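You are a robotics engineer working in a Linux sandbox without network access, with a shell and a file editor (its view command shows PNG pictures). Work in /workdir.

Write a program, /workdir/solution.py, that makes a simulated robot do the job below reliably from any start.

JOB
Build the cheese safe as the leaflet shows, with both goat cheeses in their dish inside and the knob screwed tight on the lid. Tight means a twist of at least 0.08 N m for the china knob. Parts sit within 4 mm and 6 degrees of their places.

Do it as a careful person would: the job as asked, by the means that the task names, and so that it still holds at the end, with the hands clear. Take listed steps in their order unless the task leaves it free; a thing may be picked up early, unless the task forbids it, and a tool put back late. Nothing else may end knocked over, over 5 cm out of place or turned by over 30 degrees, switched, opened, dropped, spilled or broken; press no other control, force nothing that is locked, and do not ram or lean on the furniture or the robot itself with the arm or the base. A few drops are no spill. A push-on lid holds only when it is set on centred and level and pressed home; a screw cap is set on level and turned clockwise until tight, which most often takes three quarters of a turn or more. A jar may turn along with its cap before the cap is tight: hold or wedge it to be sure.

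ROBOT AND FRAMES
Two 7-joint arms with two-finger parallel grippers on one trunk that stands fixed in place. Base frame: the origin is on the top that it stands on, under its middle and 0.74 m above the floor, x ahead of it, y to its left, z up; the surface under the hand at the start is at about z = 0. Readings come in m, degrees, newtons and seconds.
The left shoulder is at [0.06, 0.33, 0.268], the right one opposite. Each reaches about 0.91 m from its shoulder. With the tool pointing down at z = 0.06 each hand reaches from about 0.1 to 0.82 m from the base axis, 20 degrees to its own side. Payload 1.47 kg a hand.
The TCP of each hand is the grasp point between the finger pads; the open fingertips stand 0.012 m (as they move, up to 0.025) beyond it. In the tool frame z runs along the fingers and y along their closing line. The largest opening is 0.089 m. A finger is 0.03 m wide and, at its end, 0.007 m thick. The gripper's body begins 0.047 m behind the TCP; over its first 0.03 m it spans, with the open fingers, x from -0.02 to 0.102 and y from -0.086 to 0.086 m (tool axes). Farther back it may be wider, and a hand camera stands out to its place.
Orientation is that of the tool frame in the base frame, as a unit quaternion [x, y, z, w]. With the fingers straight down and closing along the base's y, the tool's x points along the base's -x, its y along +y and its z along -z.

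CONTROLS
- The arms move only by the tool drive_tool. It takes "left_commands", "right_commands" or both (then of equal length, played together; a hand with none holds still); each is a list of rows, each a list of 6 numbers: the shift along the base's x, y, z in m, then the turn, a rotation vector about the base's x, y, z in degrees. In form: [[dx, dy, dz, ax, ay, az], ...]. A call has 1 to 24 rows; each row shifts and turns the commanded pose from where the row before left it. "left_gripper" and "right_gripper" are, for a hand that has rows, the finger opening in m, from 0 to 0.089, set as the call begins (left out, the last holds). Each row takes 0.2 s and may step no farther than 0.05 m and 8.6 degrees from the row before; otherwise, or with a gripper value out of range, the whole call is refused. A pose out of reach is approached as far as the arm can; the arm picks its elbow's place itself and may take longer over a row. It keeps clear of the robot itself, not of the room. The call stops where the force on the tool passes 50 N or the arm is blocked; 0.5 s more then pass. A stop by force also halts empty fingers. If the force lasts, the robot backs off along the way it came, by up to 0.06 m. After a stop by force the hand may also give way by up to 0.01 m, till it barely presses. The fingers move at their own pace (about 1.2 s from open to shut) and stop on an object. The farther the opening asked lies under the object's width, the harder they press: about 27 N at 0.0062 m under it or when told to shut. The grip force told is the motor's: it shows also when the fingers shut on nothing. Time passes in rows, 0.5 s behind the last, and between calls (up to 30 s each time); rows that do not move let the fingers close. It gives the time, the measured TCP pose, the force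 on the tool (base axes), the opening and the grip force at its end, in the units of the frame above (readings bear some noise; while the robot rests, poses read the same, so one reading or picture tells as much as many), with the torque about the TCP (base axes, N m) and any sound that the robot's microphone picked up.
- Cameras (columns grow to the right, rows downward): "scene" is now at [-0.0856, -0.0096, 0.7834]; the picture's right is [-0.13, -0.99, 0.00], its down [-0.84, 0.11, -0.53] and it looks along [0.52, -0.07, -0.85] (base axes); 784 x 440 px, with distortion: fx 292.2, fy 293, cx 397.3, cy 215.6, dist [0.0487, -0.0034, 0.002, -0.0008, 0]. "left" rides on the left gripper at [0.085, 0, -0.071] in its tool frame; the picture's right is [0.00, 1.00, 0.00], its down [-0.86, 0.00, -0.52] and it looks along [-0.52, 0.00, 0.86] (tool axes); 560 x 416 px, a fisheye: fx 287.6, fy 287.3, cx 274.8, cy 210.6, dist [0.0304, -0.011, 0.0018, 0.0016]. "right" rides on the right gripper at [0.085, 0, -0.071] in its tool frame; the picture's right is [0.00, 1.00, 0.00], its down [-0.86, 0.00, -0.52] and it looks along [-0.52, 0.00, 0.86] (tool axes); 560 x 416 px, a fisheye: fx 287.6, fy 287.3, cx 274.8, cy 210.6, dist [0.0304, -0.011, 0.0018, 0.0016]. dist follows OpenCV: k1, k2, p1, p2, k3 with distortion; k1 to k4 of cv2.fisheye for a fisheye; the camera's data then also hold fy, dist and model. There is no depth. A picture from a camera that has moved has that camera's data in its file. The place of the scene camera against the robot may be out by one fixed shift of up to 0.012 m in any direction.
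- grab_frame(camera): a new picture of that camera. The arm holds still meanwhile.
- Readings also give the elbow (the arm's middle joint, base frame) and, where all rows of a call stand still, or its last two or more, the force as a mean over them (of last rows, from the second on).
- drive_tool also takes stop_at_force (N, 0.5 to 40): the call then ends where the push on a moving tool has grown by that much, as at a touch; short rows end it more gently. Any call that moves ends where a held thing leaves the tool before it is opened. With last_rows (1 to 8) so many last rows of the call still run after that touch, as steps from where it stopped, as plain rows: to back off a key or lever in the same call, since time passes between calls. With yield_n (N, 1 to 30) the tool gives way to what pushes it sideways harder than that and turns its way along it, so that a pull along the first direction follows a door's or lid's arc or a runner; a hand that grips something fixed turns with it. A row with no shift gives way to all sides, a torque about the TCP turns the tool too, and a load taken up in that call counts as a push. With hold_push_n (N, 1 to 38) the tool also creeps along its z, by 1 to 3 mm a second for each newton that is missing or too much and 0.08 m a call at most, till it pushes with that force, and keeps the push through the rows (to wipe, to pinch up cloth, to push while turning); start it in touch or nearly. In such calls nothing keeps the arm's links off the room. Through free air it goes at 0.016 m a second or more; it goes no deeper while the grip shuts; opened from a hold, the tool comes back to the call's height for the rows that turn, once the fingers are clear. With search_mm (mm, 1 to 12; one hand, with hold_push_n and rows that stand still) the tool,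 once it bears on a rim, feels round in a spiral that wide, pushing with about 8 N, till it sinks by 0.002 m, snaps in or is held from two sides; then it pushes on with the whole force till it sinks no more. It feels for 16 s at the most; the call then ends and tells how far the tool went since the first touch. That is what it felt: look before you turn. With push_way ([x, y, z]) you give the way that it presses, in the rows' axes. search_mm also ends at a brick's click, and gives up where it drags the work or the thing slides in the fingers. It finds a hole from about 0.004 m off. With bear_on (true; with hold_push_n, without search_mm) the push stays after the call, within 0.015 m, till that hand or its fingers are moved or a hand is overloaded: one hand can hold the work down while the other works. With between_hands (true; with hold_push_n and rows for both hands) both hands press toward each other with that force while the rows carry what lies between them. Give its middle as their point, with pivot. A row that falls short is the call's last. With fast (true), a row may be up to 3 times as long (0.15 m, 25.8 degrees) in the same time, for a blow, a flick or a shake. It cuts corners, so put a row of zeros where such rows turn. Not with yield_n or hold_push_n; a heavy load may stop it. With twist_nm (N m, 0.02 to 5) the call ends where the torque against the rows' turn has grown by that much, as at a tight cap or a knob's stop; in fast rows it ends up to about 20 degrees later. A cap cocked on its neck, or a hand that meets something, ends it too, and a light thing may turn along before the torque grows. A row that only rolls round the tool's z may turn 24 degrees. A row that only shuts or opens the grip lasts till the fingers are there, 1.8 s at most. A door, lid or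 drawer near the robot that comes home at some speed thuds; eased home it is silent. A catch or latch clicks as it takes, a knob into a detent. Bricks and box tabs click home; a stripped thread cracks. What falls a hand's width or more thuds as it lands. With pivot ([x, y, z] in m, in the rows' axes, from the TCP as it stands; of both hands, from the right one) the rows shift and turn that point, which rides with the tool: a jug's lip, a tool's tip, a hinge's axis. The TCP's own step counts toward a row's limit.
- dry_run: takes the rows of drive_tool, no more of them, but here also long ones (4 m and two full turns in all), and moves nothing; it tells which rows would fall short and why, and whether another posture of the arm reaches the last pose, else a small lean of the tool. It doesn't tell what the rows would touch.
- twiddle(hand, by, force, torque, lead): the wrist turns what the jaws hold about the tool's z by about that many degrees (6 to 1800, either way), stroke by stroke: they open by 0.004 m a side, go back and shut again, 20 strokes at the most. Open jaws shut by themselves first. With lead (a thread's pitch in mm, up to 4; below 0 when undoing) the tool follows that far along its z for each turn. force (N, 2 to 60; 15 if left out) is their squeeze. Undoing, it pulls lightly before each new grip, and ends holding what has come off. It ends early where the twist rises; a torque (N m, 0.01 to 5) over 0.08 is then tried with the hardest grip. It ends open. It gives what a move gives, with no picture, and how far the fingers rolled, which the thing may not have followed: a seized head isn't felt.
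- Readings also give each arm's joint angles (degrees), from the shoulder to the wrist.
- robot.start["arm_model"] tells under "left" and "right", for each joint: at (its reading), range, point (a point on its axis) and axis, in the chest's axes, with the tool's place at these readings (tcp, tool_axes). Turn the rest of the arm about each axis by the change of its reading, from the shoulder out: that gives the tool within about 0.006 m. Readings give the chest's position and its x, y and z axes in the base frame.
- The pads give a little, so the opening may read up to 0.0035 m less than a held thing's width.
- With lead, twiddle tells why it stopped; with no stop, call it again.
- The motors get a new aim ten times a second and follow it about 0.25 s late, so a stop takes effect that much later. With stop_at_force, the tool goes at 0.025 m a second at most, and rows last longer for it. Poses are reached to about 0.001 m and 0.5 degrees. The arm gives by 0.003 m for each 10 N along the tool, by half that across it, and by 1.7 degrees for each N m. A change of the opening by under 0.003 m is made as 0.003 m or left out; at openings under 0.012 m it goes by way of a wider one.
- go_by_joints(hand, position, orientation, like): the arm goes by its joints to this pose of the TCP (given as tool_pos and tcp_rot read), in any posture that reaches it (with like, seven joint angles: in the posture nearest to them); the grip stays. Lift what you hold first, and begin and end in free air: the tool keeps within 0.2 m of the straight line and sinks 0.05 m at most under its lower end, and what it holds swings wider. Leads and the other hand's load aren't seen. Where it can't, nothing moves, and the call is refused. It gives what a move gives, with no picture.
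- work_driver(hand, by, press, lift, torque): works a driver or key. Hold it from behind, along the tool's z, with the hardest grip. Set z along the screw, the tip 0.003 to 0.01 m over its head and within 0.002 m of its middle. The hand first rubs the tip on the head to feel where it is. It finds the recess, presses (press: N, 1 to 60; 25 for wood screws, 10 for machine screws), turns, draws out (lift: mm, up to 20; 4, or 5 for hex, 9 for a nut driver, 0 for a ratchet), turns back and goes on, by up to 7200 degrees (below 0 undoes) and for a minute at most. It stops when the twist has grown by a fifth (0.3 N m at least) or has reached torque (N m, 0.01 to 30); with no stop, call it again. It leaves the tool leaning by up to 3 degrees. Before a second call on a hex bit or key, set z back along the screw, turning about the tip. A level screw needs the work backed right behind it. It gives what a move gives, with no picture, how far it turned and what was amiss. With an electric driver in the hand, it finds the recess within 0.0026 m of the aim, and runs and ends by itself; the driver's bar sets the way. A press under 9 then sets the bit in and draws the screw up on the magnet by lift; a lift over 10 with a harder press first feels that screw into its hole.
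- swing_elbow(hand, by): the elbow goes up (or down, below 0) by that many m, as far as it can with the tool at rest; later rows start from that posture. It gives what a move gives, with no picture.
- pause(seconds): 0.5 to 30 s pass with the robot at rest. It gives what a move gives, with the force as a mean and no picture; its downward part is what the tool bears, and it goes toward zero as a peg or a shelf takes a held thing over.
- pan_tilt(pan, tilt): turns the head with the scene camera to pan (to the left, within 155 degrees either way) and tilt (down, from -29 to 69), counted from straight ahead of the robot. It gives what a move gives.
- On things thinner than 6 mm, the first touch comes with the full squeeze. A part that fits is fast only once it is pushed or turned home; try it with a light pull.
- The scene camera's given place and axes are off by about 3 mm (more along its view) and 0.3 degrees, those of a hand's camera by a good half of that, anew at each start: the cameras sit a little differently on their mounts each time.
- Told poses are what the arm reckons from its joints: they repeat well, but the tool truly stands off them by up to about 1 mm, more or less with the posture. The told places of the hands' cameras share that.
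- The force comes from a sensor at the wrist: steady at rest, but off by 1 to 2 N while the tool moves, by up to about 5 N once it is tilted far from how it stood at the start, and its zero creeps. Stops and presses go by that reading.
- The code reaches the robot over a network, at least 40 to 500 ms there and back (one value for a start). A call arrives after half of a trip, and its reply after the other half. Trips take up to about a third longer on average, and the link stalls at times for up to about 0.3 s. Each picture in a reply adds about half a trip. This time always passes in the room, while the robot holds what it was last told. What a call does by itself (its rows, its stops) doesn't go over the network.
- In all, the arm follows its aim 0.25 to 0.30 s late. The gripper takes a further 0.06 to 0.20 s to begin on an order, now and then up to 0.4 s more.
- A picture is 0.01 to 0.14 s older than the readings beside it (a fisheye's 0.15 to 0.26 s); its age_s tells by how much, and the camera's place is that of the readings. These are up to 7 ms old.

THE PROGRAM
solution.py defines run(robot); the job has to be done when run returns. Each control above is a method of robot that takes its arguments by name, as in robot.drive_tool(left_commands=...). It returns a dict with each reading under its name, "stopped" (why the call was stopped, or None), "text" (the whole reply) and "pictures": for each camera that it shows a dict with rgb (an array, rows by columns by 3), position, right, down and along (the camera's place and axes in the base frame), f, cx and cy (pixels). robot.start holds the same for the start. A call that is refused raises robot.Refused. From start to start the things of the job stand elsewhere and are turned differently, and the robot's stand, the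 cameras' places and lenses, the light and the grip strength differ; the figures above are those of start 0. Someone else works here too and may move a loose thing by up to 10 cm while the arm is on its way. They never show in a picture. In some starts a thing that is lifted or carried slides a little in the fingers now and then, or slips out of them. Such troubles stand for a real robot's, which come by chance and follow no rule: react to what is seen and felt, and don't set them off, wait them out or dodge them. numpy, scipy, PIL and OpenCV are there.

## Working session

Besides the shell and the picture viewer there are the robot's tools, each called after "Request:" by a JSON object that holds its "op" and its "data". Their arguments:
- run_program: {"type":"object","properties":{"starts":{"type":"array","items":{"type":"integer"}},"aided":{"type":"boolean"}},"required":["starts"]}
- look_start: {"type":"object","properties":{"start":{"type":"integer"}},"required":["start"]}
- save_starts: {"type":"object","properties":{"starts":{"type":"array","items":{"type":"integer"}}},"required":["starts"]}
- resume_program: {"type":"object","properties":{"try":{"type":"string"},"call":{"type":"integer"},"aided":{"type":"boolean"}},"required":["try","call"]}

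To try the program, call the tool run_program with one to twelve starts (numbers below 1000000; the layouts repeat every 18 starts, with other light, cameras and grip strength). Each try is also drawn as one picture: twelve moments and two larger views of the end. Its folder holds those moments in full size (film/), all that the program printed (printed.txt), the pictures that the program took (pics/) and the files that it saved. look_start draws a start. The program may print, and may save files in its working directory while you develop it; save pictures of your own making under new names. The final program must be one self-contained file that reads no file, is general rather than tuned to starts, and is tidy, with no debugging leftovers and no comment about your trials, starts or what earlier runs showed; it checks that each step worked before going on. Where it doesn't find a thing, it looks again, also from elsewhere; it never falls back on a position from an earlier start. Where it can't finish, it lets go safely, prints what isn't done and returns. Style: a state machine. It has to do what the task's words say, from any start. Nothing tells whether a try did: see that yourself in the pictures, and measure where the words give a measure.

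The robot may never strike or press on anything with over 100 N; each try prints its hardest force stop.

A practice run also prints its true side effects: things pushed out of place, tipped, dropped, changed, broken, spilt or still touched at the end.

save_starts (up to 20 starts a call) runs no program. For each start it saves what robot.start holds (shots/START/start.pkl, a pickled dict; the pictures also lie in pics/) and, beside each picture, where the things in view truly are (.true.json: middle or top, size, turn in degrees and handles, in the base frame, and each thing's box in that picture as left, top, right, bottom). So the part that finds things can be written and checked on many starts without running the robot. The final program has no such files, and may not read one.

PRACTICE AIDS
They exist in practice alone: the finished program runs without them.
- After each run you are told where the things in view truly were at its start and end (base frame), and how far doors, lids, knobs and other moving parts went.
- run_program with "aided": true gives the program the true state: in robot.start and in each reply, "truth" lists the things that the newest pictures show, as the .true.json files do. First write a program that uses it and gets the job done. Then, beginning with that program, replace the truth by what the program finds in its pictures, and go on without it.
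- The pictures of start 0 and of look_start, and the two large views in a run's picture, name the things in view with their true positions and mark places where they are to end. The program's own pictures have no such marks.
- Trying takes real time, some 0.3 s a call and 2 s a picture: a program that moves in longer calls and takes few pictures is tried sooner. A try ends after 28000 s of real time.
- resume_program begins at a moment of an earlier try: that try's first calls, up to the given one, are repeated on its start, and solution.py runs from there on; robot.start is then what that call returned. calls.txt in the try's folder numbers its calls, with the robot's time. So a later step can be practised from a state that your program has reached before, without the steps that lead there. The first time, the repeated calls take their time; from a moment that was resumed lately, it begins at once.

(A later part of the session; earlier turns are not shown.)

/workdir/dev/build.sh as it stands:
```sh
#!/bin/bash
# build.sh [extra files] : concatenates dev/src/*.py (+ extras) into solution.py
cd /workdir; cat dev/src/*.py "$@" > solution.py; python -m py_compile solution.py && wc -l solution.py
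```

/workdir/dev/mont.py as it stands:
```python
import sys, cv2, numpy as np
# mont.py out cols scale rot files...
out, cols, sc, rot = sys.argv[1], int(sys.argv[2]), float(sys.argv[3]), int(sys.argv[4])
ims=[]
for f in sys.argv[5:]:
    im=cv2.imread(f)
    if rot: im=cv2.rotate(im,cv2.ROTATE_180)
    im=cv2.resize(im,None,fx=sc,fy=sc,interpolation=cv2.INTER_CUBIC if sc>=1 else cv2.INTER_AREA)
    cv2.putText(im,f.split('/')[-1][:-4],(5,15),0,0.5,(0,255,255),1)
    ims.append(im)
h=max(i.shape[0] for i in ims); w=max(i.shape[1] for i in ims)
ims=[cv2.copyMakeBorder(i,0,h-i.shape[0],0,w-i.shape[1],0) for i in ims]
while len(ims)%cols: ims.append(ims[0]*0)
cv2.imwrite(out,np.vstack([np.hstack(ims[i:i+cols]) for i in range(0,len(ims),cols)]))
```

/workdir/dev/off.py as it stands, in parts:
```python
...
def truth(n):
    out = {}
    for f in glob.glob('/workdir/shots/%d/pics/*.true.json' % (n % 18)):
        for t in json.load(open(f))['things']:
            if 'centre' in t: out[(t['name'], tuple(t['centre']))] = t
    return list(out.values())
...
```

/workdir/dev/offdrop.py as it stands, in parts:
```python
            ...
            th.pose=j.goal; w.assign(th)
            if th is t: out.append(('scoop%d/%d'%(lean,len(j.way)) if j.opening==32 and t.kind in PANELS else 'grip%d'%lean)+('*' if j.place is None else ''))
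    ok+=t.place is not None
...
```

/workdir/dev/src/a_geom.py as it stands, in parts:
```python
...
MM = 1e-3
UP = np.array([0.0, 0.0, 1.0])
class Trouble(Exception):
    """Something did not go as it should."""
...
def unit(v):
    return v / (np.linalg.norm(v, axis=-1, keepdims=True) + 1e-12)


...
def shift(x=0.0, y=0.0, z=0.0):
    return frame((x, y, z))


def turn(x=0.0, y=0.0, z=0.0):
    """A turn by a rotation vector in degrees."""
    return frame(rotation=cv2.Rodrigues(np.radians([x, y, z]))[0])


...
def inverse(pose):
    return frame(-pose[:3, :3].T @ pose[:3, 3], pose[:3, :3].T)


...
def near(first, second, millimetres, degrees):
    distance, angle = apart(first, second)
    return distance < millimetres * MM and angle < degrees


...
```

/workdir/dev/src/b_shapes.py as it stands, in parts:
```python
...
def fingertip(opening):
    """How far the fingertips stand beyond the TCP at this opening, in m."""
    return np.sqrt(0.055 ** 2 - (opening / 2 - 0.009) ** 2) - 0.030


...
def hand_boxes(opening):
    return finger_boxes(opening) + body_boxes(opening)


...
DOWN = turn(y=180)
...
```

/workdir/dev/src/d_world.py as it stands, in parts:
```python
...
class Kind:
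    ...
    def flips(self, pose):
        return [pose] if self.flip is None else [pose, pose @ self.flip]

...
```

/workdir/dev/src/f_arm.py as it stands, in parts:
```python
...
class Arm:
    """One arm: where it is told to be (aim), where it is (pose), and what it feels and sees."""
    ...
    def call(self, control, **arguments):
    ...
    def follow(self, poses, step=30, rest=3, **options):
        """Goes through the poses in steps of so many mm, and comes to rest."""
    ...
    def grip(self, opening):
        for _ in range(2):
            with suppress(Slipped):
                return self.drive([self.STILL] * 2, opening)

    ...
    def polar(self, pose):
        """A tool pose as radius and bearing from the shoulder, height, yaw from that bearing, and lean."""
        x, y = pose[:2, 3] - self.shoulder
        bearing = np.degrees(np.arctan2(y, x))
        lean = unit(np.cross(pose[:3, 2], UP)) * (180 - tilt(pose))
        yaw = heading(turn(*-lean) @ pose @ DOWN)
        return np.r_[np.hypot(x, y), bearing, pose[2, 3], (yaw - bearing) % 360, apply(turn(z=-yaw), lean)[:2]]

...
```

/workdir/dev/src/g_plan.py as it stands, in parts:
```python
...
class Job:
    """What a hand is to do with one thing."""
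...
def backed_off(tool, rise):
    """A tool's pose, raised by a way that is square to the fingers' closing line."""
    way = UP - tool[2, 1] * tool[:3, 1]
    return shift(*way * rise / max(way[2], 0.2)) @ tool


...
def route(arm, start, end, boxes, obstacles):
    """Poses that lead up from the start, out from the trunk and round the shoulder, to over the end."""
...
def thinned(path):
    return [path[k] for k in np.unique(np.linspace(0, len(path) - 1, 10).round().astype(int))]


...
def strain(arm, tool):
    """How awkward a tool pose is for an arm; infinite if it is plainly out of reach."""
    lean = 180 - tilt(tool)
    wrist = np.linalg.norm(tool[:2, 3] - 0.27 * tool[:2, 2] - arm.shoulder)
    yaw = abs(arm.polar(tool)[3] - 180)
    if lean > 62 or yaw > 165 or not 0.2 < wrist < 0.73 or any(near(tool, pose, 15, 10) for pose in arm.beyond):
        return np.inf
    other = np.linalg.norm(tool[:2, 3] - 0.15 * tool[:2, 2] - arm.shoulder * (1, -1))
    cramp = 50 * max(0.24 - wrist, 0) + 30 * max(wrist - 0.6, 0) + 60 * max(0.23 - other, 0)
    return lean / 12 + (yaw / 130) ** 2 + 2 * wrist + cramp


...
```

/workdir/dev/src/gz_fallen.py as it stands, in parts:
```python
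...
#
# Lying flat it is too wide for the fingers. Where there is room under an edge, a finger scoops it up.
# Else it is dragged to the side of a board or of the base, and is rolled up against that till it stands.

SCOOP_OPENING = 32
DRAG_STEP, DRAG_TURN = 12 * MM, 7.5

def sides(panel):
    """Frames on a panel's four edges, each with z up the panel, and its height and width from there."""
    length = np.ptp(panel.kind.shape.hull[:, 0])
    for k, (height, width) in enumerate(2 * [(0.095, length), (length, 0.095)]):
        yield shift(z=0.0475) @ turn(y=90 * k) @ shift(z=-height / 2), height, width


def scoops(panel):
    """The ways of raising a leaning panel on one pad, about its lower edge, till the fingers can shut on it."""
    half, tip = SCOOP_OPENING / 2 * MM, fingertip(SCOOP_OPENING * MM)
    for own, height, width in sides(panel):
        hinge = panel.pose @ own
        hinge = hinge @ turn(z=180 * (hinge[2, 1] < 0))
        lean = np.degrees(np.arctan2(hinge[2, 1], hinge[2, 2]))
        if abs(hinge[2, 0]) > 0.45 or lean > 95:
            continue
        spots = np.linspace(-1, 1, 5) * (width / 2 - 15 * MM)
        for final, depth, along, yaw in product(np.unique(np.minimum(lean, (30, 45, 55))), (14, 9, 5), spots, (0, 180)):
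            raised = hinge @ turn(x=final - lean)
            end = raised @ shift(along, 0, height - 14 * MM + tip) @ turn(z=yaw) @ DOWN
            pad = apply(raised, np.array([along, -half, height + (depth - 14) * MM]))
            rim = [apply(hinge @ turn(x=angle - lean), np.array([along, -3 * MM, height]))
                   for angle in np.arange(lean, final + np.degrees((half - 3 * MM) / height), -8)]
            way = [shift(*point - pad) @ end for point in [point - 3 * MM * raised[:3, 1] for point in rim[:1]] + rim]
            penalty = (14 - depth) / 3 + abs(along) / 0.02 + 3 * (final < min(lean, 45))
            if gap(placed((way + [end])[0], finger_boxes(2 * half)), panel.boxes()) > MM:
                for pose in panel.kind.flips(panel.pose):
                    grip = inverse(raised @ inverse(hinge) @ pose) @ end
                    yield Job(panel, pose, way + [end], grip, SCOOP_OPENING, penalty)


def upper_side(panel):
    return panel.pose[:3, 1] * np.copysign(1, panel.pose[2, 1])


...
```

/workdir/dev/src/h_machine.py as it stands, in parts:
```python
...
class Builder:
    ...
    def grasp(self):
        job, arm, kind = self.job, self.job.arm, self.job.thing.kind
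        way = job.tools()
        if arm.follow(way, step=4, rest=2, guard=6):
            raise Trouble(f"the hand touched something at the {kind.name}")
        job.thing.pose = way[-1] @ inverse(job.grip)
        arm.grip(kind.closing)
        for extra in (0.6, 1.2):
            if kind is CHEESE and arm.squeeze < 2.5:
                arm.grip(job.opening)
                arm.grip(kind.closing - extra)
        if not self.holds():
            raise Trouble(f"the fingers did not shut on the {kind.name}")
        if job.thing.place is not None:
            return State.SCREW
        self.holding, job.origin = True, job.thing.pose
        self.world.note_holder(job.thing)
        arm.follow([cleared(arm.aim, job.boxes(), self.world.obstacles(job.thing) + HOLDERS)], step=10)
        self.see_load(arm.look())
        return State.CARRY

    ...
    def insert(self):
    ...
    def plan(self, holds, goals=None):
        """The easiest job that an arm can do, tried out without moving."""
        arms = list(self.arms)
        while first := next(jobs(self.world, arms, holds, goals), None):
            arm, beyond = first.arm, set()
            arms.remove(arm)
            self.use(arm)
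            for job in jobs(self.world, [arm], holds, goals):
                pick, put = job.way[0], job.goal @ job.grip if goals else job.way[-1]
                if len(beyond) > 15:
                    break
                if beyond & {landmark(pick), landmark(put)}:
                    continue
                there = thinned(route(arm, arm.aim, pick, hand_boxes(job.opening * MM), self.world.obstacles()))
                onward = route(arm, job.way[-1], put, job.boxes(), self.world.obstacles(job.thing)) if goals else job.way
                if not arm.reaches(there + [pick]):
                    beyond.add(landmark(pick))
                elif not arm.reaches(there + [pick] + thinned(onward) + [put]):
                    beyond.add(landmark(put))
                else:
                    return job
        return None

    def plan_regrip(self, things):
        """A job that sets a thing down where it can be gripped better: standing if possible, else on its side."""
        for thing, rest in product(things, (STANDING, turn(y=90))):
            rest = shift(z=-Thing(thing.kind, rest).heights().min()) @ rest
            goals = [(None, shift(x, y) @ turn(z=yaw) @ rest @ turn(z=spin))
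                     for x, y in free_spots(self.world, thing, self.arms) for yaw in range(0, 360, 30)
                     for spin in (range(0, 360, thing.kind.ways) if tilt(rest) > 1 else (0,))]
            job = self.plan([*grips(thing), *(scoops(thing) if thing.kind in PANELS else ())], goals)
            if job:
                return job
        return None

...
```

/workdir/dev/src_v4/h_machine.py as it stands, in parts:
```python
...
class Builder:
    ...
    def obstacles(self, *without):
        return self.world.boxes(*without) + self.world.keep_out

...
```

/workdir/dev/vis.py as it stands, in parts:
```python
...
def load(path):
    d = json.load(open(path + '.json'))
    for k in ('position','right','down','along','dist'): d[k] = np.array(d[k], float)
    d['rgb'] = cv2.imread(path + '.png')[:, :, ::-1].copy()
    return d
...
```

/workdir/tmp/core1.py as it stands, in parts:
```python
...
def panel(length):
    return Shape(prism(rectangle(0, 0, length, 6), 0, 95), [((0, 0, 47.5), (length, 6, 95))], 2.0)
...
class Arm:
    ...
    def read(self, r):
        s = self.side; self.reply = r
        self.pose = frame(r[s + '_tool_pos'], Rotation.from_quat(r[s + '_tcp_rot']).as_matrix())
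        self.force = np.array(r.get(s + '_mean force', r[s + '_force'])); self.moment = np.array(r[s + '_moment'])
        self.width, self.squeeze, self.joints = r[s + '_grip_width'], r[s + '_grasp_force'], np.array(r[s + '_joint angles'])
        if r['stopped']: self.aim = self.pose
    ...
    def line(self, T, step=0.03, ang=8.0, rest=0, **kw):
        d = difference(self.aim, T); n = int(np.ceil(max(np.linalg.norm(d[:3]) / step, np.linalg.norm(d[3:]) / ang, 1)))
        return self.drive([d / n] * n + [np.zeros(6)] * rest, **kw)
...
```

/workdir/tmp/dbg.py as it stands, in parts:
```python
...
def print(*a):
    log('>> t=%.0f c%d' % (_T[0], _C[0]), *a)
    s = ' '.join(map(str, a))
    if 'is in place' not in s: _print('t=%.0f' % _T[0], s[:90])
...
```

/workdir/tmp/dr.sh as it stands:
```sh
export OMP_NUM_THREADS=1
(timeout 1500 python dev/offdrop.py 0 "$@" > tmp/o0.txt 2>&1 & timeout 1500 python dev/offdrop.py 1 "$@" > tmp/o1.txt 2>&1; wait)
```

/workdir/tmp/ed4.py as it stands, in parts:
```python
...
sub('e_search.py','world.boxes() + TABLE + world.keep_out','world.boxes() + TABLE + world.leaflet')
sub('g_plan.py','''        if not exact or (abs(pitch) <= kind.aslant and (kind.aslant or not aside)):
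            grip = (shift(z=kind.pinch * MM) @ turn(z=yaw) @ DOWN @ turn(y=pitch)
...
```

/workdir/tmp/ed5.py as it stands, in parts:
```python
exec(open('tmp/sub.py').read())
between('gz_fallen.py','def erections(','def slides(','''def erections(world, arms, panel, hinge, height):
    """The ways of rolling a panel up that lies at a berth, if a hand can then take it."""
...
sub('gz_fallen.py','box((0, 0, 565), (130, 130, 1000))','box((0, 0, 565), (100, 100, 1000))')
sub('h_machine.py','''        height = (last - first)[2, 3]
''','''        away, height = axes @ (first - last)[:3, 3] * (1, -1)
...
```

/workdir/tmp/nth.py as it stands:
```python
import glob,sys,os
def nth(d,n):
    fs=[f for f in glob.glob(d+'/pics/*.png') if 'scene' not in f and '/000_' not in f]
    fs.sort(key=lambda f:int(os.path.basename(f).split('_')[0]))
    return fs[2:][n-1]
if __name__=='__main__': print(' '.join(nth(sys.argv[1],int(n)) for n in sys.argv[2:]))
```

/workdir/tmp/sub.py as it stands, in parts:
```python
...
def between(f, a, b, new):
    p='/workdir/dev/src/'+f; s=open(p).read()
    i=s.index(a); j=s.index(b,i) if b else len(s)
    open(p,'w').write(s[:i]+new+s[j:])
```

View /workdir/tmp/m.png

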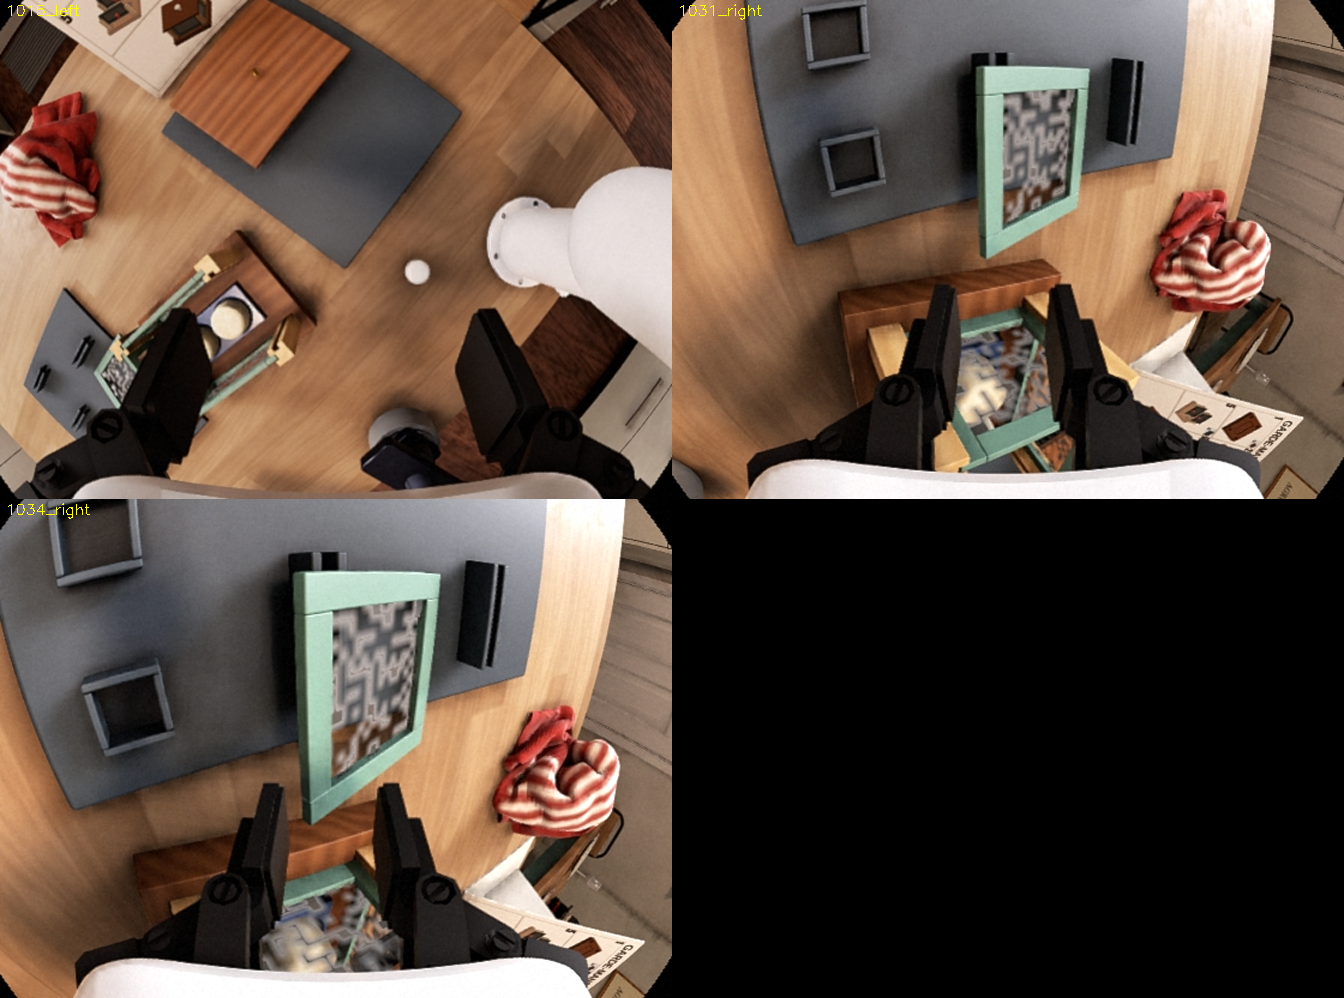

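```bash
cd /workdir
cat > tmp/ed6.py <<'E'
import sys; sys.path.insert(0,'tmp'); from sub import *
between('gz_fallen.py','def scoops(panel):','def upper_side','''def pinches(panel):
    """The ways of pinching a leaning panel's upper edge aslant; it comes into line as that edge is raised."""
    for own, height, width in sides(panel):
        hinge = panel.pose @ own
        hinge = hinge @ turn(z=180 * (hinge[2, 1] < 0))
        lean = np.degrees(np.arctan2(hinge[2, 1], hinge[2, 2]))
        if abs(hinge[2, 0]) > 0.45 or lean > 95:
            continue
        spots = np.linspace(-1, 1, 5) * (width / 2 - 15 * MM)
        for final, depth, along, yaw in product(np.unique(np.minimum(lean, (30, 45, 55))), (14, 9, 6), spots, (0, 180)):
            slant, raised = np.radians(lean - final), hinge @ turn(x=final - lean)
            span = (6 + depth * np.sin(slant)) / np.cos(slant)
            tool = shift(z=fingertip(0) - depth * MM) @ turn(z=yaw) @ DOWN
            way = [hinge @ shift(along, -3 * MM, height) @ turn(x=final - lean) @ shift(y=span / 2 * MM) @ tool,
                   raised @ shift(along, 0, height) @ tool]
            penalty = (14 - depth) / 3 + abs(along) / 0.02 + 6 * slant ** 2
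            for pose in panel.kind.flips(panel.pose) if slant < 0.9 else ():
                yield Job(panel, pose, way, inverse(raised @ inverse(hinge) @ pose) @ way[1], span + 8, penalty)


''')
sub('gz_fallen.py','SCOOP_OPENING = 32\n','')
sub('gz_fallen.py','Where there is room under an edge, a finger scoops it up.','Where there is room under an edge, they pinch that edge.')
sub('h_machine.py','scoops(thing)','pinches(thing)')
sub('h_machine.py','''        if arm.follow(way, step=4, rest=2, guard=6):
            raise Trouble(f"the hand touched something at the {kind.name}")
        job.thing.pose = way[-1] @ inverse(job.grip)
        arm.grip(kind.closing)
''','''        arm.follow(way[:1], step=4, rest=0)
        job.thing.pose = way[-1] @ inverse(job.grip)
        arm.grip(kind.closing)
        if way[1:]:
            arm.follow(way[1:], step=4)
''')
sub('g_plan.py','''    way = UP - tool[2, 1] * tool[:3, 1]
    return shift(*way * rise / max(way[2], 0.2)) @ tool
''','''    way = unit(UP - tool[2, 1] * tool[:3, 1])
    aside = way[:2] * min(rise / max(way[2], 0.2), 45 * MM)
    return shift(*aside, rise) @ tool
''')
sub('g_plan.py','raised by a way that is square to the fingers\' closing line.','raised by a way that begins square to the fingers\' closing line.')
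sub('g_plan.py','''    wrist = np.linalg.norm(tool[:2, 3] - 0.27 * tool[:2, 2] - arm.shoulder)
    yaw = abs(arm.polar(tool)[3] - 180)
    if lean > 62 or yaw > 165 or not 0.2 < wrist < 0.73 or any(near(tool, pose, 15, 10) for pose in arm.beyond):
        return np.inf
    other = np.linalg.norm(tool[:2, 3] - 0.15 * tool[:2, 2] - arm.shoulder * (1, -1))
''','''    wrist, other = (np.linalg.norm(tool[:2, 3] - 0.27 * tool[:2, 2] - arm.shoulder * (1, side)) for side in (1, -1))
    yaw = abs(arm.polar(tool)[3] - 180)
    if lean > 62 or yaw > 165 or not 0.2 < wrist < 0.73 or any(near(tool, pose, 15, 10) for pose in arm.beyond):
        return np.inf
''')
sub('h_machine.py','''                there = thinned(route(arm, arm.aim, pick, hand_boxes(job.opening * MM), self.world.obstacles()))
''','''                there = thinned(route(arm, arm.aim, backed_off(pick, 0.05), hand_boxes(job.opening * MM),
                                      self.world.obstacles()))
''')
E
grep -n "other" dev/src/g_plan.py | head
```

```text
88:    other = np.linalg.norm(tool[:2, 3] - 0.15 * tool[:2, 2] - arm.shoulder * (1, -1))
89:    cramp = 50 * max(0.24 - wrist, 0) + 30 * max(wrist - 0.6, 0) + 60 * max(0.23 - other, 0)
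96:    others = world.obstacles(job.thing) + TABLE + TRUNK
98:    return all(gap(placed(tool, fingers), others) > 1.4 * MM
99:               and gap(placed(tool, body_boxes(opening)), others + placed(pose, kind.shape.boxes)) > 6 * MM
138:    others, spots = world.without(thing).obstacles() + TRUNK, []
140:        room = gap([box((x / MM, y / MM, 20), (30, 30, 40))], others)
```

```bash
cd /workdir && python - <<'E'
s=open('tmp/ed6.py').read()
s=s.replace("""''','''        arm.follow(way[:1], step=4, rest=0)
""","""''','''        if arm.follow(way[:1], step=4, rest=2, guard=6):
            raise Trouble(f"the hand touched something at the {kind.name}")
""")
open('tmp/ed6.py','w').write(s)
E
python tmp/ed6.py && sed -i "s/'scoop%d\/%d'%(lean,len(j.way)) if j.opening==32 and t.kind in PANELS/'pinch%d'%lean if len(j.way)>1/" dev/offdrop.py && dev/build.sh tmp/dbg.py tmp/res.py && grep -n "def grasp" -A8 dev/src_v4/h_machine.py; (bash tmp/dr.sh panel > /dev/null 2>&1 &)
```

```text
1974 solution.py
144:    def grasp(self):
145-        job, arm, kind = self.job, self.job.arm, self.job.thing.kind
146-        arm.grip(kind.closing)
147-        for extra in (0.6, 1.2):
148-            if kind is CHEESE and arm.squeeze < 2.5:
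149-                arm.grip(job.opening)
150-                arm.grip(kind.closing - extra)
151-        if not self.holds():
152-            raise Trouble(f"the fingers did not shut on the {kind.name}")
```

Request:
{"op": "resume_program", "data": {"try": "026_start62", "call": 733, "aided": true}}

```text
start 62: the program ran to its end; ended at 1665 s after 376 calls; force stops 0; side effects: none; picture: runs/034_start62/film.png
truly, at the start (base frame, m): cheese safe base middle [0.309, 0.02, 0.013], turned 80.0 degrees; grooved post middle [0.275, 0.39, 0.068], turned -90.0 degrees; grooved post middle [0.275, 0.33, 0.068], turned 0.0 degrees; grooved post middle [0.275, 0.27, 0.068], turned -90.0 degrees; grooved post middle [0.275, 0.21, 0.068], turned 0.0 degrees; long gauze panel middle [0.505, 0.355, 0.057], turned -90.0 degrees; long gauze panel middle [0.405, 0.355, 0.057], turned -90.0 degrees; short gauze panel middle [0.455, 0.225, 0.057], turned -90.0 degrees; short gauze panel middle [0.35, 0.225, 0.057], turned -90.0 degrees; blue stoneware dish middle [0.294, -0.193, 0.018], turned -113.0 degrees; goat cheese middle [0.346, -0.403, 0.023], turned -121.0 degrees; goat cheese middle [0.179, -0.333, 0.017], turned 63.0 degrees; cheese safe lid middle [0.472, -0.254, 0.036], turned -87.0 degrees; china knob middle [0.164, -0.195, 0.016], turned -157.0 degrees; lid board middle [0.394, -0.258, 0.011], turned -87.0 degrees; small red t-shirt middle [0.661, 0.029, 0.032], its own corners (two of the hem, then the upper outer ends) [[0.576, 0.014, 0.002], [0.653, 0.033, 0.001], [0.709, -0.069, 0.001], [0.604, 0.103, 0.001]], the middle of its top edge [0.751, 0.001, 0.002], 21% lying open
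truly, at the end (base frame, m): cheese safe base middle [0.309, 0.02, 0.013], turned 80.0 degrees; grooved post middle [0.349, -0.064, 0.064], turned 80.0 degrees; grooved post middle [0.241, -0.044, 0.064], turned -11.0 degrees; grooved post middle [0.377, 0.083, 0.064], turned 170.0 degrees; grooved post middle [0.268, 0.103, 0.064], turned -101.0 degrees; long gauze panel middle [0.363, 0.009, 0.073], turned 80.0 degrees; long gauze panel middle [0.255, 0.03, 0.073], turned 80.0 degrees; short gauze panel middle [0.323, 0.093, 0.073], turned -10.0 degrees; short gauze panel middle [0.18, 0.053, 0.003], turned -92.0 degrees; blue stoneware dish middle [0.308, 0.02, 0.029], turned -100.0 degrees; goat cheese middle [0.302, -0.006, 0.047], turned -42.0 degrees; goat cheese middle [0.312, 0.05, 0.047], turned 111.0 degrees; cheese safe lid middle [0.472, -0.254, 0.036], turned -87.0 degrees; china knob middle [0.164, -0.195, 0.016], turned -157.0 degrees; panel board middle [0.39, 0.3, 0.015], turned -90.0 degrees; lid board middle [0.394, -0.258, 0.011], turned -87.0 degrees
t=1238 RELEASE: the short panel is not seen where it was put
t=1665 TIME CAP
```

```bash
cd /workdir && cut -c1-300 runs/034_start62/log.txt
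```

```text
SURVEY t=1149 c65 #12 board [388 300   5] t0 s0; board [ 393 -258    5] t0 s0; base [308  21  13] t0 s0; lid [ 472 -253   36] t0 s0; knob [ 163 -195   16] t0 s0; short [376 199  27] t108 s0 placed [0, 1, 2, 3, 4, 5, 6, 7, 8, 10] []
JOB t=1170 c74 right short panel [375.8 198.6  27.1] tilt 71  way 2 open 28 pen 4.8 pick [565.8  61.2  53.6 207.5  30.   -0.2] -> place None [140.  50.   0.] tilt 0 put [355.1  77.  105.3 193.   -0.    0. ]
   see short panel #13 0.87 0.87 [-0.5  0.9  1.2 -0.3 -0.7 -0.1] tilt 71.9
   see short panel #14 0.80 0.80 [-0.  -0.   0.1  0.  -0.1 -0. ] tilt 72.0
   see short panel #15 0.75 0.74 [-0.   0.2 -0.3  0.  -0.  -0. ] tilt 72.0
   grip 0.0 -> w 15.1 F 27.6
   load #16 0.05 [0. 0. 0. 0. 0. 0.] w 5.6 F 26.8
   load #17 -1.00 [0. 0. 0. 0. 0. 0.] w 5.6 F 26.9
   load #18 -1.00 [0. 0. 0. 0. 0. 0.] w 5.6 F 26.8
   feel r0 touch [ 0.4  0.2 -0.4  0.2  0.2  0.2] tool [ 0.4 -0.2] F [-0.7 -0.6  4.8] lim 3.6 t 1233.0
   grip 28.2 -> w 28.1 F 0.0
   see short panel #19 0.06 0.07 [0. 0. 0. 0. 0. 0.] tilt 0.0
>> t=1238 c118 RELEASE: the short panel is not seen where it was put
   grip 28.2 -> w 28.1 F 0.0
SURVEY t=1312 c177 #31 board [388 300   5] t0 s0; board [ 393 -258    5] t0 s0; base [308  21  13] t0 s0; lid [ 472 -253   36] t0 s0; knob [ 163 -195   16] t0 s0; short [91 48  3] t89 s51 placed [0, 1, 2, 3, 4, 5, 6, 7, 8, 10] []
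JOB t=1312 c179 left short panel [90.6 48.4  2.8] tilt 90 State.DRAG way 5 open 20 pen 9.4 pick [257.3 -78.7  33.7 209.7   0.    0. ] end [165.3  71.6  33.7]
   see short panel #32 0.57 0.57 [ 0.9 -0.8  0.1  0.   0.   0.8] tilt 90.0
   follow False [110.4  77.8  36. ] F [ 0.1 -0.1  1.2]
   see short panel #33 0.45 0.45 [-0.1 -0.6  0.2 -0.   0.   0. ] tilt 90.0
   follow False [110.4  76.7  33.8] F [ 0.3 -0.1  1. ]
   see short panel #34 0.58 0.58 [-0.1 -0.1  0.1  0.   0.   0. ] tilt 90.0
   follow False [110.6  77.6  33.7] F [ 0.5 -0.3  1.3]
   feel [110.2  77.6  30.9] F [-0.4  0.9  5. ] lim 4.0
   follow False [122.5  77.2  30.9] F [-0.4  0.   4.2]
   feel [122.5  77.2  30.9] F [-0.4  0.   4.2] lim 4.0
   follow False [137.9  75.3  31.1] F [-1.4  0.2  5.2]
   feel [137.9  75.3  31.1] F [-1.4  0.2  5.2] lim 4.0
   follow False [153.1  72.1  31.1] F [-1.1  1.2  5.3]
   feel [153.1  72.1  31.1] F [-1.1  1.2  5.3] lim 4.0
   follow False [165.3  72.1  31.1] F [-1.7 -0.1  4.7]
   feel [165.3  72.1  31.1] F [-1.7 -0.1  4.7] lim 4.0
SURVEY t=1439 c256 #46 board [388 300   5] t0 s0; board [ 393 -258    5] t0 s0; base [308  21  13] t0 s0; lid [ 472 -253   36] t0 s0; knob [ 163 -195   16] t0 s0; short [133  47   3] t89 s51 placed [0, 1, 2, 3, 4, 5, 6, 7, 8, 10] []
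JOB t=1479 c265 left short panel [133.   46.9   2.8] tilt 90 State.DRAG way 5 open 20 pen 4.0 pick [292.4 -75.5  33.7 166.5  -0.   -0. ] end [181.8  58.4  33.7]
   see short panel #47 0.37 0.52 [ 2.5  1.2  0.3  0.   0.  -0.1] tilt 90.0
   follow False [134.8  48.4  36.9] F [0.1 0.4 1.1]
   see short panel #48 0.39 0.50 [-0.3 -1.3  0.3 -0.   0.  -0. ] tilt 90.0
   follow False [134.7  46.4  35.2] F [0.3 0.  1. ]
   follow False [135.7  46.3  34. ] F [-0.2  0.   0.8]
   see short panel #49 0.51 0.52 [-0.1  0.   0.2 -0.   0.   0. ] tilt 90.0
   follow False [132.7  46.9  34.1] F [0.4 0.  1.1]
   feel [132.7  46.9  31.1] F [-0.4  1.6  5.5] lim 3.8
   follow False [145.   47.1  31.1] F [-1.2 -1.   4.6]
   feel [145.   47.1  31.1] F [-1.2 -1.   4.6] lim 3.8
   follow False [156.8  47.   30.9] F [-1.5  1.2  5.1]
   feel [156.8  47.   30.9] F [-1.5  1.2  5.1] lim 3.8
   follow False [169.2  58.5  30.7] F [-0.5 -0.9  3.7]
   feel [169.5  58.4  30.7] F [-1.8 -0.5  7.4] lim 3.8
   follow False [182.5  57.6  31.1] F [-1.3 -0.5  7.8]
   feel [182.5  57.6  31.1] F [-1.3 -0.5  7.8] lim 3.8
SURVEY t=1590 c345 #61 board [388 300   5] t0 s0; board [ 393 -258    5] t0 s0; base [308  21  13] t0 s0; lid [ 472 -253   36] t0 s0; knob [ 163 -195   16] t0 s0; short [169  57   3] t89 s51 placed [0, 1, 2, 3, 4, 5, 6, 7, 8, 10] []
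JOB t=1629 c354 left short panel [169.2  56.8   2.8] tilt 90 State.DRAG way 4 open 20 pen 4.0 pick [294.2 -68.2  33.7 159.5   0.   -0. ] end [181.   54.7  33.7]
   see short panel #62 0.38 0.47 [ 2.6  0.6  0.2  0.   0.  -0.4] tilt 90.0
   follow False [171.8  57.1  37.1] F [ 0.  -0.5  1.4]
   see short panel #63 0.47 0.47 [-0.4 -0.5  0.2 -0.   0.   0.1] tilt 90.0
   follow False [171.   56.6  34.4] F [ 0.2 -0.6  1.1]
   see short panel #64 0.50 0.50 [-0.1 -0.3  0.2  0.   0.   0.2] tilt 90.0
   follow False [170.   56.6  34.2] F [ 0.4 -0.4  1.3]
   feel [170.3  56.6  31. ] F [0.  0.8 4.7] lim 4.1
   follow False [157.8  56.6  30.8] F [ 1.3 -1.   3.8]
   feel [158.2  56.5  30.8] F [-0.2  2.5  9.1] lim 4.1
   follow False [169.3  56.3  31.1] F [-1.5  0.8  6.4]
   feel [169.3  56.3  31.1] F [-1.5  0.8  6.4] lim 4.1
   follow False [181.3  54.3  30.8] F [-1.1  1.3  6.2]
   feel [181.3  54.3  30.8] F [-1.1  1.3  6.2] lim 4.1
>> t=1665 c377 TIME CAP
```

```bash
cd /workdir && ls runs/034_start62/pics | head -8; python - <<'E'
import pickle
T=pickle.load(open('/workdir/runs/034_start62/truth.pkl','rb'))
for n in range(14,22):
    print(n,[t for t in T.get(n,[]) if 'short' in t['name'] and abs(t['centre'][0]-.323)>.003])
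E
python dev/mont.py tmp/m.png 3 0.9 0 $(python tmp/nth.py runs/034_start62 16 17 18 19 20 21); grep -n . runs/034_start62/calls.txt | sed -n '815,856p' | cut -c1-60 | paste - - - 
```

```text
1001_left.json
1001_left.png
1006_left.json
1006_left.png
1010_left.json
1010_left.png
1014_left.json
1014_left.png
14 [{'name': 'short gauze panel', 'centre': [0.376, 0.198, 0.027], 'size': [0.098, 0.006, 0.095], 'yaw': -91.0, 'tilt': 108, 'foot_top_z': [0.01, 0.044]}]
15 [{'name': 'short gauze panel', 'centre': [0.376, 0.198, 0.027], 'size': [0.098, 0.006, 0.095], 'yaw': -91.0, 'tilt': 108, 'foot_top_z': [0.01, 0.044]}]
16 [{'name': 'short gauze panel', 'centre': [0.395, 0.198, 0.098], 'size': [0.098, 0.006, 0.095], 'yaw': -91.0, 'tilt': 149, 'foot_top_z': [0.056, 0.14]}]
17 [{'name': 'short gauze panel', 'centre': [0.14, 0.049, 0.109], 'size': [0.098, 0.006, 0.095], 'yaw': -90.0, 'tilt': 179, 'foot_top_z': [0.061, 0.156]}]
18 [{'name': 'short gauze panel', 'centre': [0.14, 0.049, 0.068], 'size': [0.098, 0.006, 0.095], 'yaw': -90.0, 'tilt': 179, 'foot_top_z': [0.02, 0.116]}]
19 [{'name': 'short gauze panel', 'centre': [0.092, 0.048, 0.003], 'size': [0.098, 0.006, 0.095], 'yaw': -78.0, 'tilt': 90, 'foot_top_z': [0.0, 0.006]}]
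20 [{'name': 'short gauze panel', 'centre': [0.092, 0.048, 0.003], 'size': [0.098, 0.006, 0.095], 'yaw': -78.0, 'tilt': 90, 'foot_top_z': [0.0, 0.006]}]
21 [{'name': 'short gauze panel', 'centre': [0.092, 0.048, 0.003], 'size': [0.098, 0.006, 0.095], 'yaw': -78.0, 'tilt': 90, 'foot_top_z': [0.0, 0.006]}]
815:815 1191.3 s drive_tool	816:816 1191.4 s grab_frame	817:817 1194.3 s drive_tool
818:818 1195.7 s drive_tool	819:819 1195.8 s grab_frame	820:820 1197.1 s drive_tool
821:821 1198.5 s drive_tool	822:822 1202.9 s drive_tool	823:823 1205.2 s drive_tool
824:824 1205.3 s grab_frame	825:825 1205.5 s dry_run	826:826 1211.0 s drive_tool
827:827 1212.8 s drive_tool	828:828 1212.9 s grab_frame	829:829 1213.1 s dry_run
830:830 1216.3 s drive_tool	831:831 1216.4 s grab_frame	832:832 1217.3 s drive_tool
833:833 1218.6 s drive_tool	834:834 1219.6 s drive_tool	835:835 1220.7 s drive_tool
836:836 1221.7 s drive_tool	837:837 1222.7 s drive_tool	838:838 1223.8 s drive_tool
839:839 1224.8 s drive_tool	840:840 1225.8 s drive_tool	841:841 1226.8 s drive_tool
842:842 1227.9 s drive_tool	843:843 1228.9 s drive_tool	844:844 1229.9 s drive_tool
845:845 1230.9 s drive_tool	846:846 1231.9 s drive_tool	847:847 1233.0 s drive_tool
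848:848 1234.8 s drive_tool	849:849 1234.9 s dry_run	850:850 1237.7 s drive_tool
851:851 1237.8 s grab_frame	852:852 1238.9 s drive_tool	853:853 1239.0 s dry_run
854:854 1240.7 s drive_tool	855:855 1240.8 s dry_run	856:856 1246.2 s drive_tool
```

View /workdir/tmp/m.png

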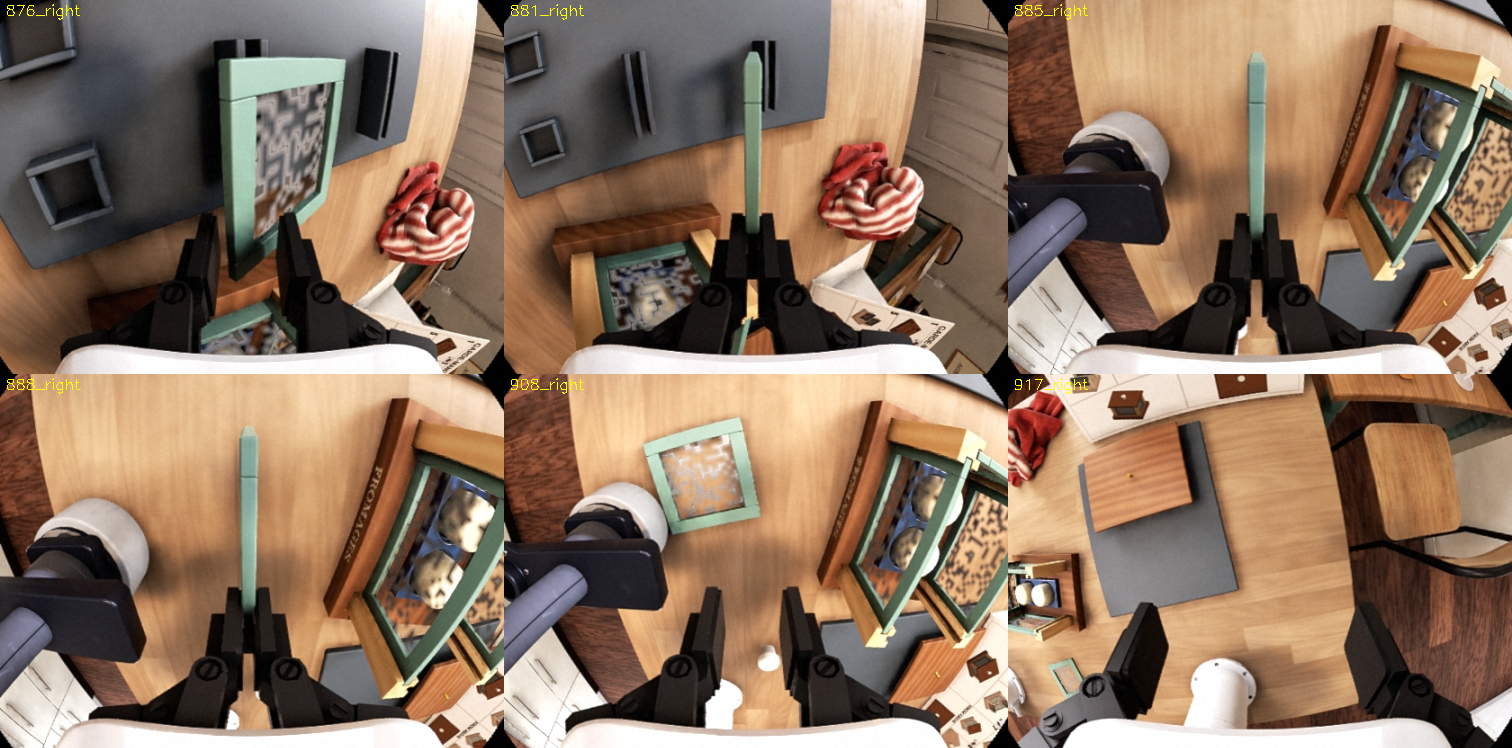

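```bash
cd /workdir && grep -n "load #" runs/026_start62/log.txt | sed -n '22,34p' | cut -c1-100; python - <<'E'
import cv2,sys,numpy as np
sys.path.insert(0,'/workdir/tmp'); from nth import nth
a=cv2.imread('/workdir/runs/034_start62/pics/885_right.png')
b=cv2.imread(nth('/workdir/runs/026_start62',116))
c=cv2.imread('/workdir/runs/034_start62/pics/876_right.png')
d=cv2.imread('/workdir/runs/034_start62/pics/908_right.png')
crop=lambda im,x,y,w,h,k: cv2.resize(im[y:y+h,x:x+w],None,fx=k,fy=k,interpolation=cv2.INTER_CUBIC)
cv2.imwrite('/workdir/tmp/m.png',np.hstack([crop(a,245,40,60,200,4),crop(b,245,40,60,200,4),crop(c,230,50,160,200,4),crop(d,140,20,160,200,4)]))
E
```

```text
114:   load #86 0.61 [ 0.2  0.1 -0.8 -0.   0.   0.1] w 5.6 F 27.0
115:   load #87 0.42 [-0.1 -0.2 -0.2  0.   0.  -0.1] w 5.6 F 27.0
116:   load #88 0.62 [ 0.2 -0.  -0.3  0.   0.1 -0. ] w 5.6 F 27.2
134:   load #93 0.46 [ 0.6  0.  -2.5 -0.  -0.3  0. ] w 5.6 F 26.6
135:   load #94 0.42 [-0.1 -0.  -0.  -0.1  0.   0. ] w 5.6 F 26.6
136:   load #95 0.46 [-0.4 -0.1  0.3  0.1 -0.1 -0. ] w 5.6 F 26.8
154:   load #100 0.27 [-0.3 -0.2 -0.5  0.1  0.1 -0. ] w 5.6 F 27.2
163:   load #116 0.28 [-0.5  0.1 -0.8 -0.  -0.1  0. ] w 5.6 F 26.7
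164:   load #117 0.79 [ 0.1 -0.5 -0.5  0.1  0.1 -0. ] w 5.6 F 26.4
165:   load #118 0.73 [ 0.2  0.  -0.2  0.   0.1  0. ] w 5.6 F 26.8
```

View /workdir/tmp/m.png

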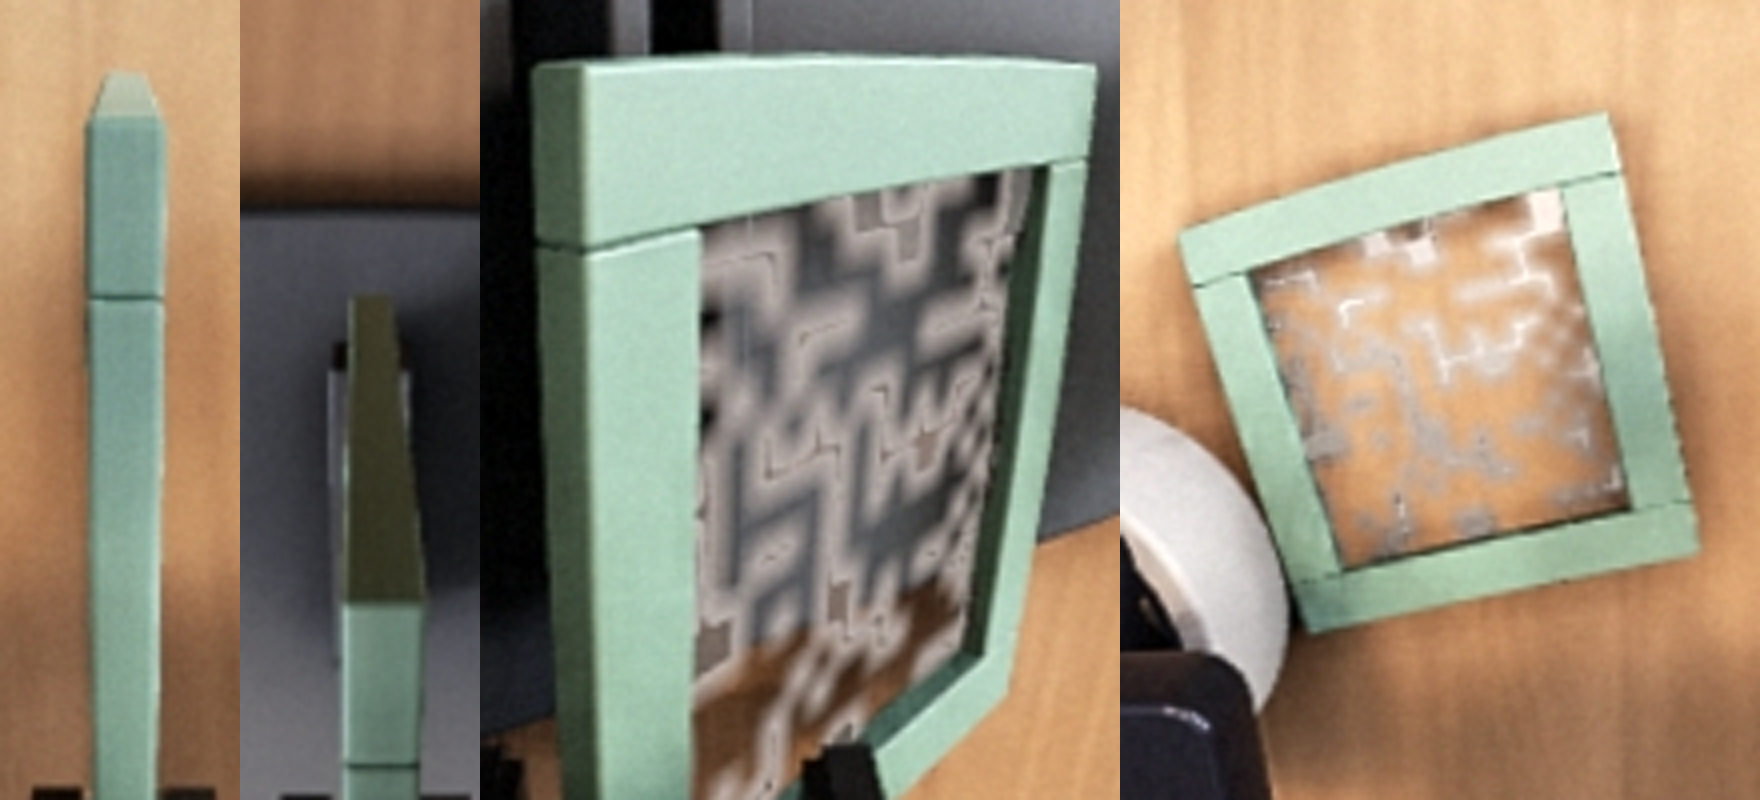

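```bash
cd /workdir && cat > tmp/x3.py <<'E'

def run(robot):
    a = Arm(robot, 'right')
    def tell(s):
        r = robot.grab_frame(camera='right')
        print(s, (a.pose[:3, 3] * 1000).round(1), round(a.lift, 1), round(a.width * 1000, 1), [(t['centre'], t['yaw'], t['tilt']) for t in r['truth'] if 'short' in t['name'] and t['centre'][0] < .3])
    tell('held')
    a.grip(13); tell('13')
    a.call(robot.pause, seconds=1); tell('wait')
    a.grip(28); tell('28')
    a.grip(13); tell('13')
    a.follow([shift(z=.03) @ a.aim], step=5); tell('up')
    a.follow([shift(z=.05) @ a.aim], step=10); tell('up')
E
dev/build.sh tmp/x3.py
```

```text
1872 solution.py
```

Request:
{"op": "resume_program", "data": {"try": "034_start62", "call": 847, "aided": true}}

```text
start 62: the program ran to its end; ended at 1246 s after 15 calls; force stops 0; side effects: none; picture: runs/035_start62/film.png
truly, at the start (base frame, m): cheese safe base middle [0.309, 0.02, 0.013], turned 80.0 degrees; grooved post middle [0.275, 0.39, 0.068], turned -90.0 degrees; grooved post middle [0.275, 0.33, 0.068], turned 0.0 degrees; grooved post middle [0.275, 0.27, 0.068], turned -90.0 degrees; grooved post middle [0.275, 0.21, 0.068], turned 0.0 degrees; long gauze panel middle [0.505, 0.355, 0.057], turned -90.0 degrees; long gauze panel middle [0.405, 0.355, 0.057], turned -90.0 degrees; short gauze panel middle [0.455, 0.225, 0.057], turned -90.0 degrees; short gauze panel middle [0.35, 0.225, 0.057], turned -90.0 degrees; blue stoneware dish middle [0.294, -0.193, 0.018], turned -113.0 degrees; goat cheese middle [0.346, -0.403, 0.023], turned -121.0 degrees; goat cheese middle [0.179, -0.333, 0.017], turned 63.0 degrees; cheese safe lid middle [0.472, -0.254, 0.036],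 turned -87.0 degrees; china knob middle [0.164, -0.195, 0.016], turned -157.0 degrees; lid board middle [0.394, -0.258, 0.011], turned -87.0 degrees; small red t-shirt middle [0.661, 0.029, 0.032], its own corners (two of the hem, then the upper outer ends) [[0.576, 0.014, 0.002], [0.653, 0.033, 0.001], [0.709, -0.069, 0.001], [0.604, 0.103, 0.001]], the middle of its top edge [0.751, 0.001, 0.002], 21% lying open
truly, at the end (base frame, m): cheese safe base middle [0.309, 0.02, 0.013], turned 80.0 degrees; grooved post middle [0.349, -0.064, 0.064], turned 80.0 degrees; grooved post middle [0.241, -0.044, 0.064], turned -11.0 degrees; grooved post middle [0.377, 0.083, 0.064], turned 170.0 degrees; grooved post middle [0.268, 0.103, 0.064], turned -101.0 degrees; long gauze panel middle [0.363, 0.009, 0.073], turned 80.0 degrees; long gauze panel middle [0.255, 0.03, 0.073], turned 80.0 degrees; short gauze panel middle [0.323, 0.093, 0.073], turned -10.0 degrees; short gauze panel middle [0.14, 0.049, 0.047], turned -90.0 degrees; blue stoneware dish middle [0.308, 0.02, 0.029], turned -100.0 degrees; goat cheese middle [0.302, -0.006, 0.047], turned -42.0 degrees; goat cheese middle [0.312, 0.05, 0.047], turned 111.0 degrees; cheese safe lid middle [0.472, -0.254, 0.036], turned -87.0 degrees; china knob middle [0.164, -0.195, 0.016], turned -157.0 degrees; lid board middle [0.394, -0.258, 0.011], turned -87.0 degrees; panel board middle [0.39, 0.3, 0.015], turned -90.0 degrees
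held [139.9  17.  105.7] 6.4 5.6 [([0.14, 0.049, 0.047], -90.0, 180)]
13 [139.9  16.8 105.6] -0.4 12.8 [([0.139, 0.049, 0.047], -90.0, 180)]
wait [139.9  16.8 105.7] -0.5 12.8 [([0.14, 0.049, 0.047], -90.0, 180)]
28 [139.9  16.8 105.6] -0.6 28.1 [([0.14, 0.049, 0.047], -90.0, 180)]
13 [139.9  16.8 105.6] -0.2 12.8 [([0.14, 0.049, 0.047], -90.0, 180)]
up [139.9  16.1 133.2] -0.8 12.8 [([0.14, 0.049, 0.047], -90.0, 180)]
up [139.9  16.4 182.9] -0.2 12.8 [([0.14, 0.049, 0.047], -90.0, 180)]
```

```bash
cd /workdir; tail -n1 tmp/o0.txt tmp/o1.txt; grep -h FAIL tmp/o0.txt tmp/o1.txt | cut -c1-100
```

```text
==> tmp/o0.txt <==
ok 75 of 90

==> tmp/o1.txt <==
ok 63 of 77
25 L0 short s13 z9-46 [ 331 -285] FAIL 7s
54 L2 long  s0 z0-5 [581  35] FAIL 3s
87 L4 long  s10 z0-32 [419  37] FAIL 3s
96 L4 short s4 z0-15 [412  11] FAIL 5s
159 L8 short s12 z9-42 [321 140] FAIL 6s
162 L8 short s68 z0-90 [405 102] FAIL 3s
199 L10 short s13 z6-43 [495  89] FAIL 4s
260 L14 long  s0 z0-5 [511  76] FAIL 9s
263 L14 long  s17 z0-40 [342 104] FAIL 8s
265 L14 long  s12 z0-40 [447  96] FAIL 3s
267 L14 long  s5 z0-20 [484 146] FAIL 4s
273 L14 short s0 z0-5 [463  87] FAIL 4s
304 L16 short s53 z0-111 [311  40] FAIL 4s
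306 L16 short s0 z0-5 [461 -12] FAIL 4s
309 L16 short s41 z63-131 [301 -47] FAIL 4s
19 L1 long  s27 z0-66 [377  94] FAIL 7s
27 L1 short s6 z0-18 [379  86] FAIL 7s
89 L5 long  s0 z0-5 [640 222] FAIL 3s
90 L5 long  s0 z0-5 [628 236] FAIL 3s
119 L7 long  s17 z0-41 [316  52] FAIL 8s
126 L7 short s12 z9-36 [350 174] FAIL 11s
132 L7 short s13 z0-34 [341  63] FAIL 4s
168 L9 short s5 z0-15 [ 388 -179] FAIL 3s
204 L11 short s12 z9-36 [405 219] FAIL 3s
229 L13 long  s7 z0-17 [595 119] FAIL 4s
236 L13 short s5 z0-15 [517  70] FAIL 3s
266 L15 short s7 z9-33 [379  96] FAIL 6s
298 L17 long  s0 z0-5 [540 -14] FAIL 3s
```

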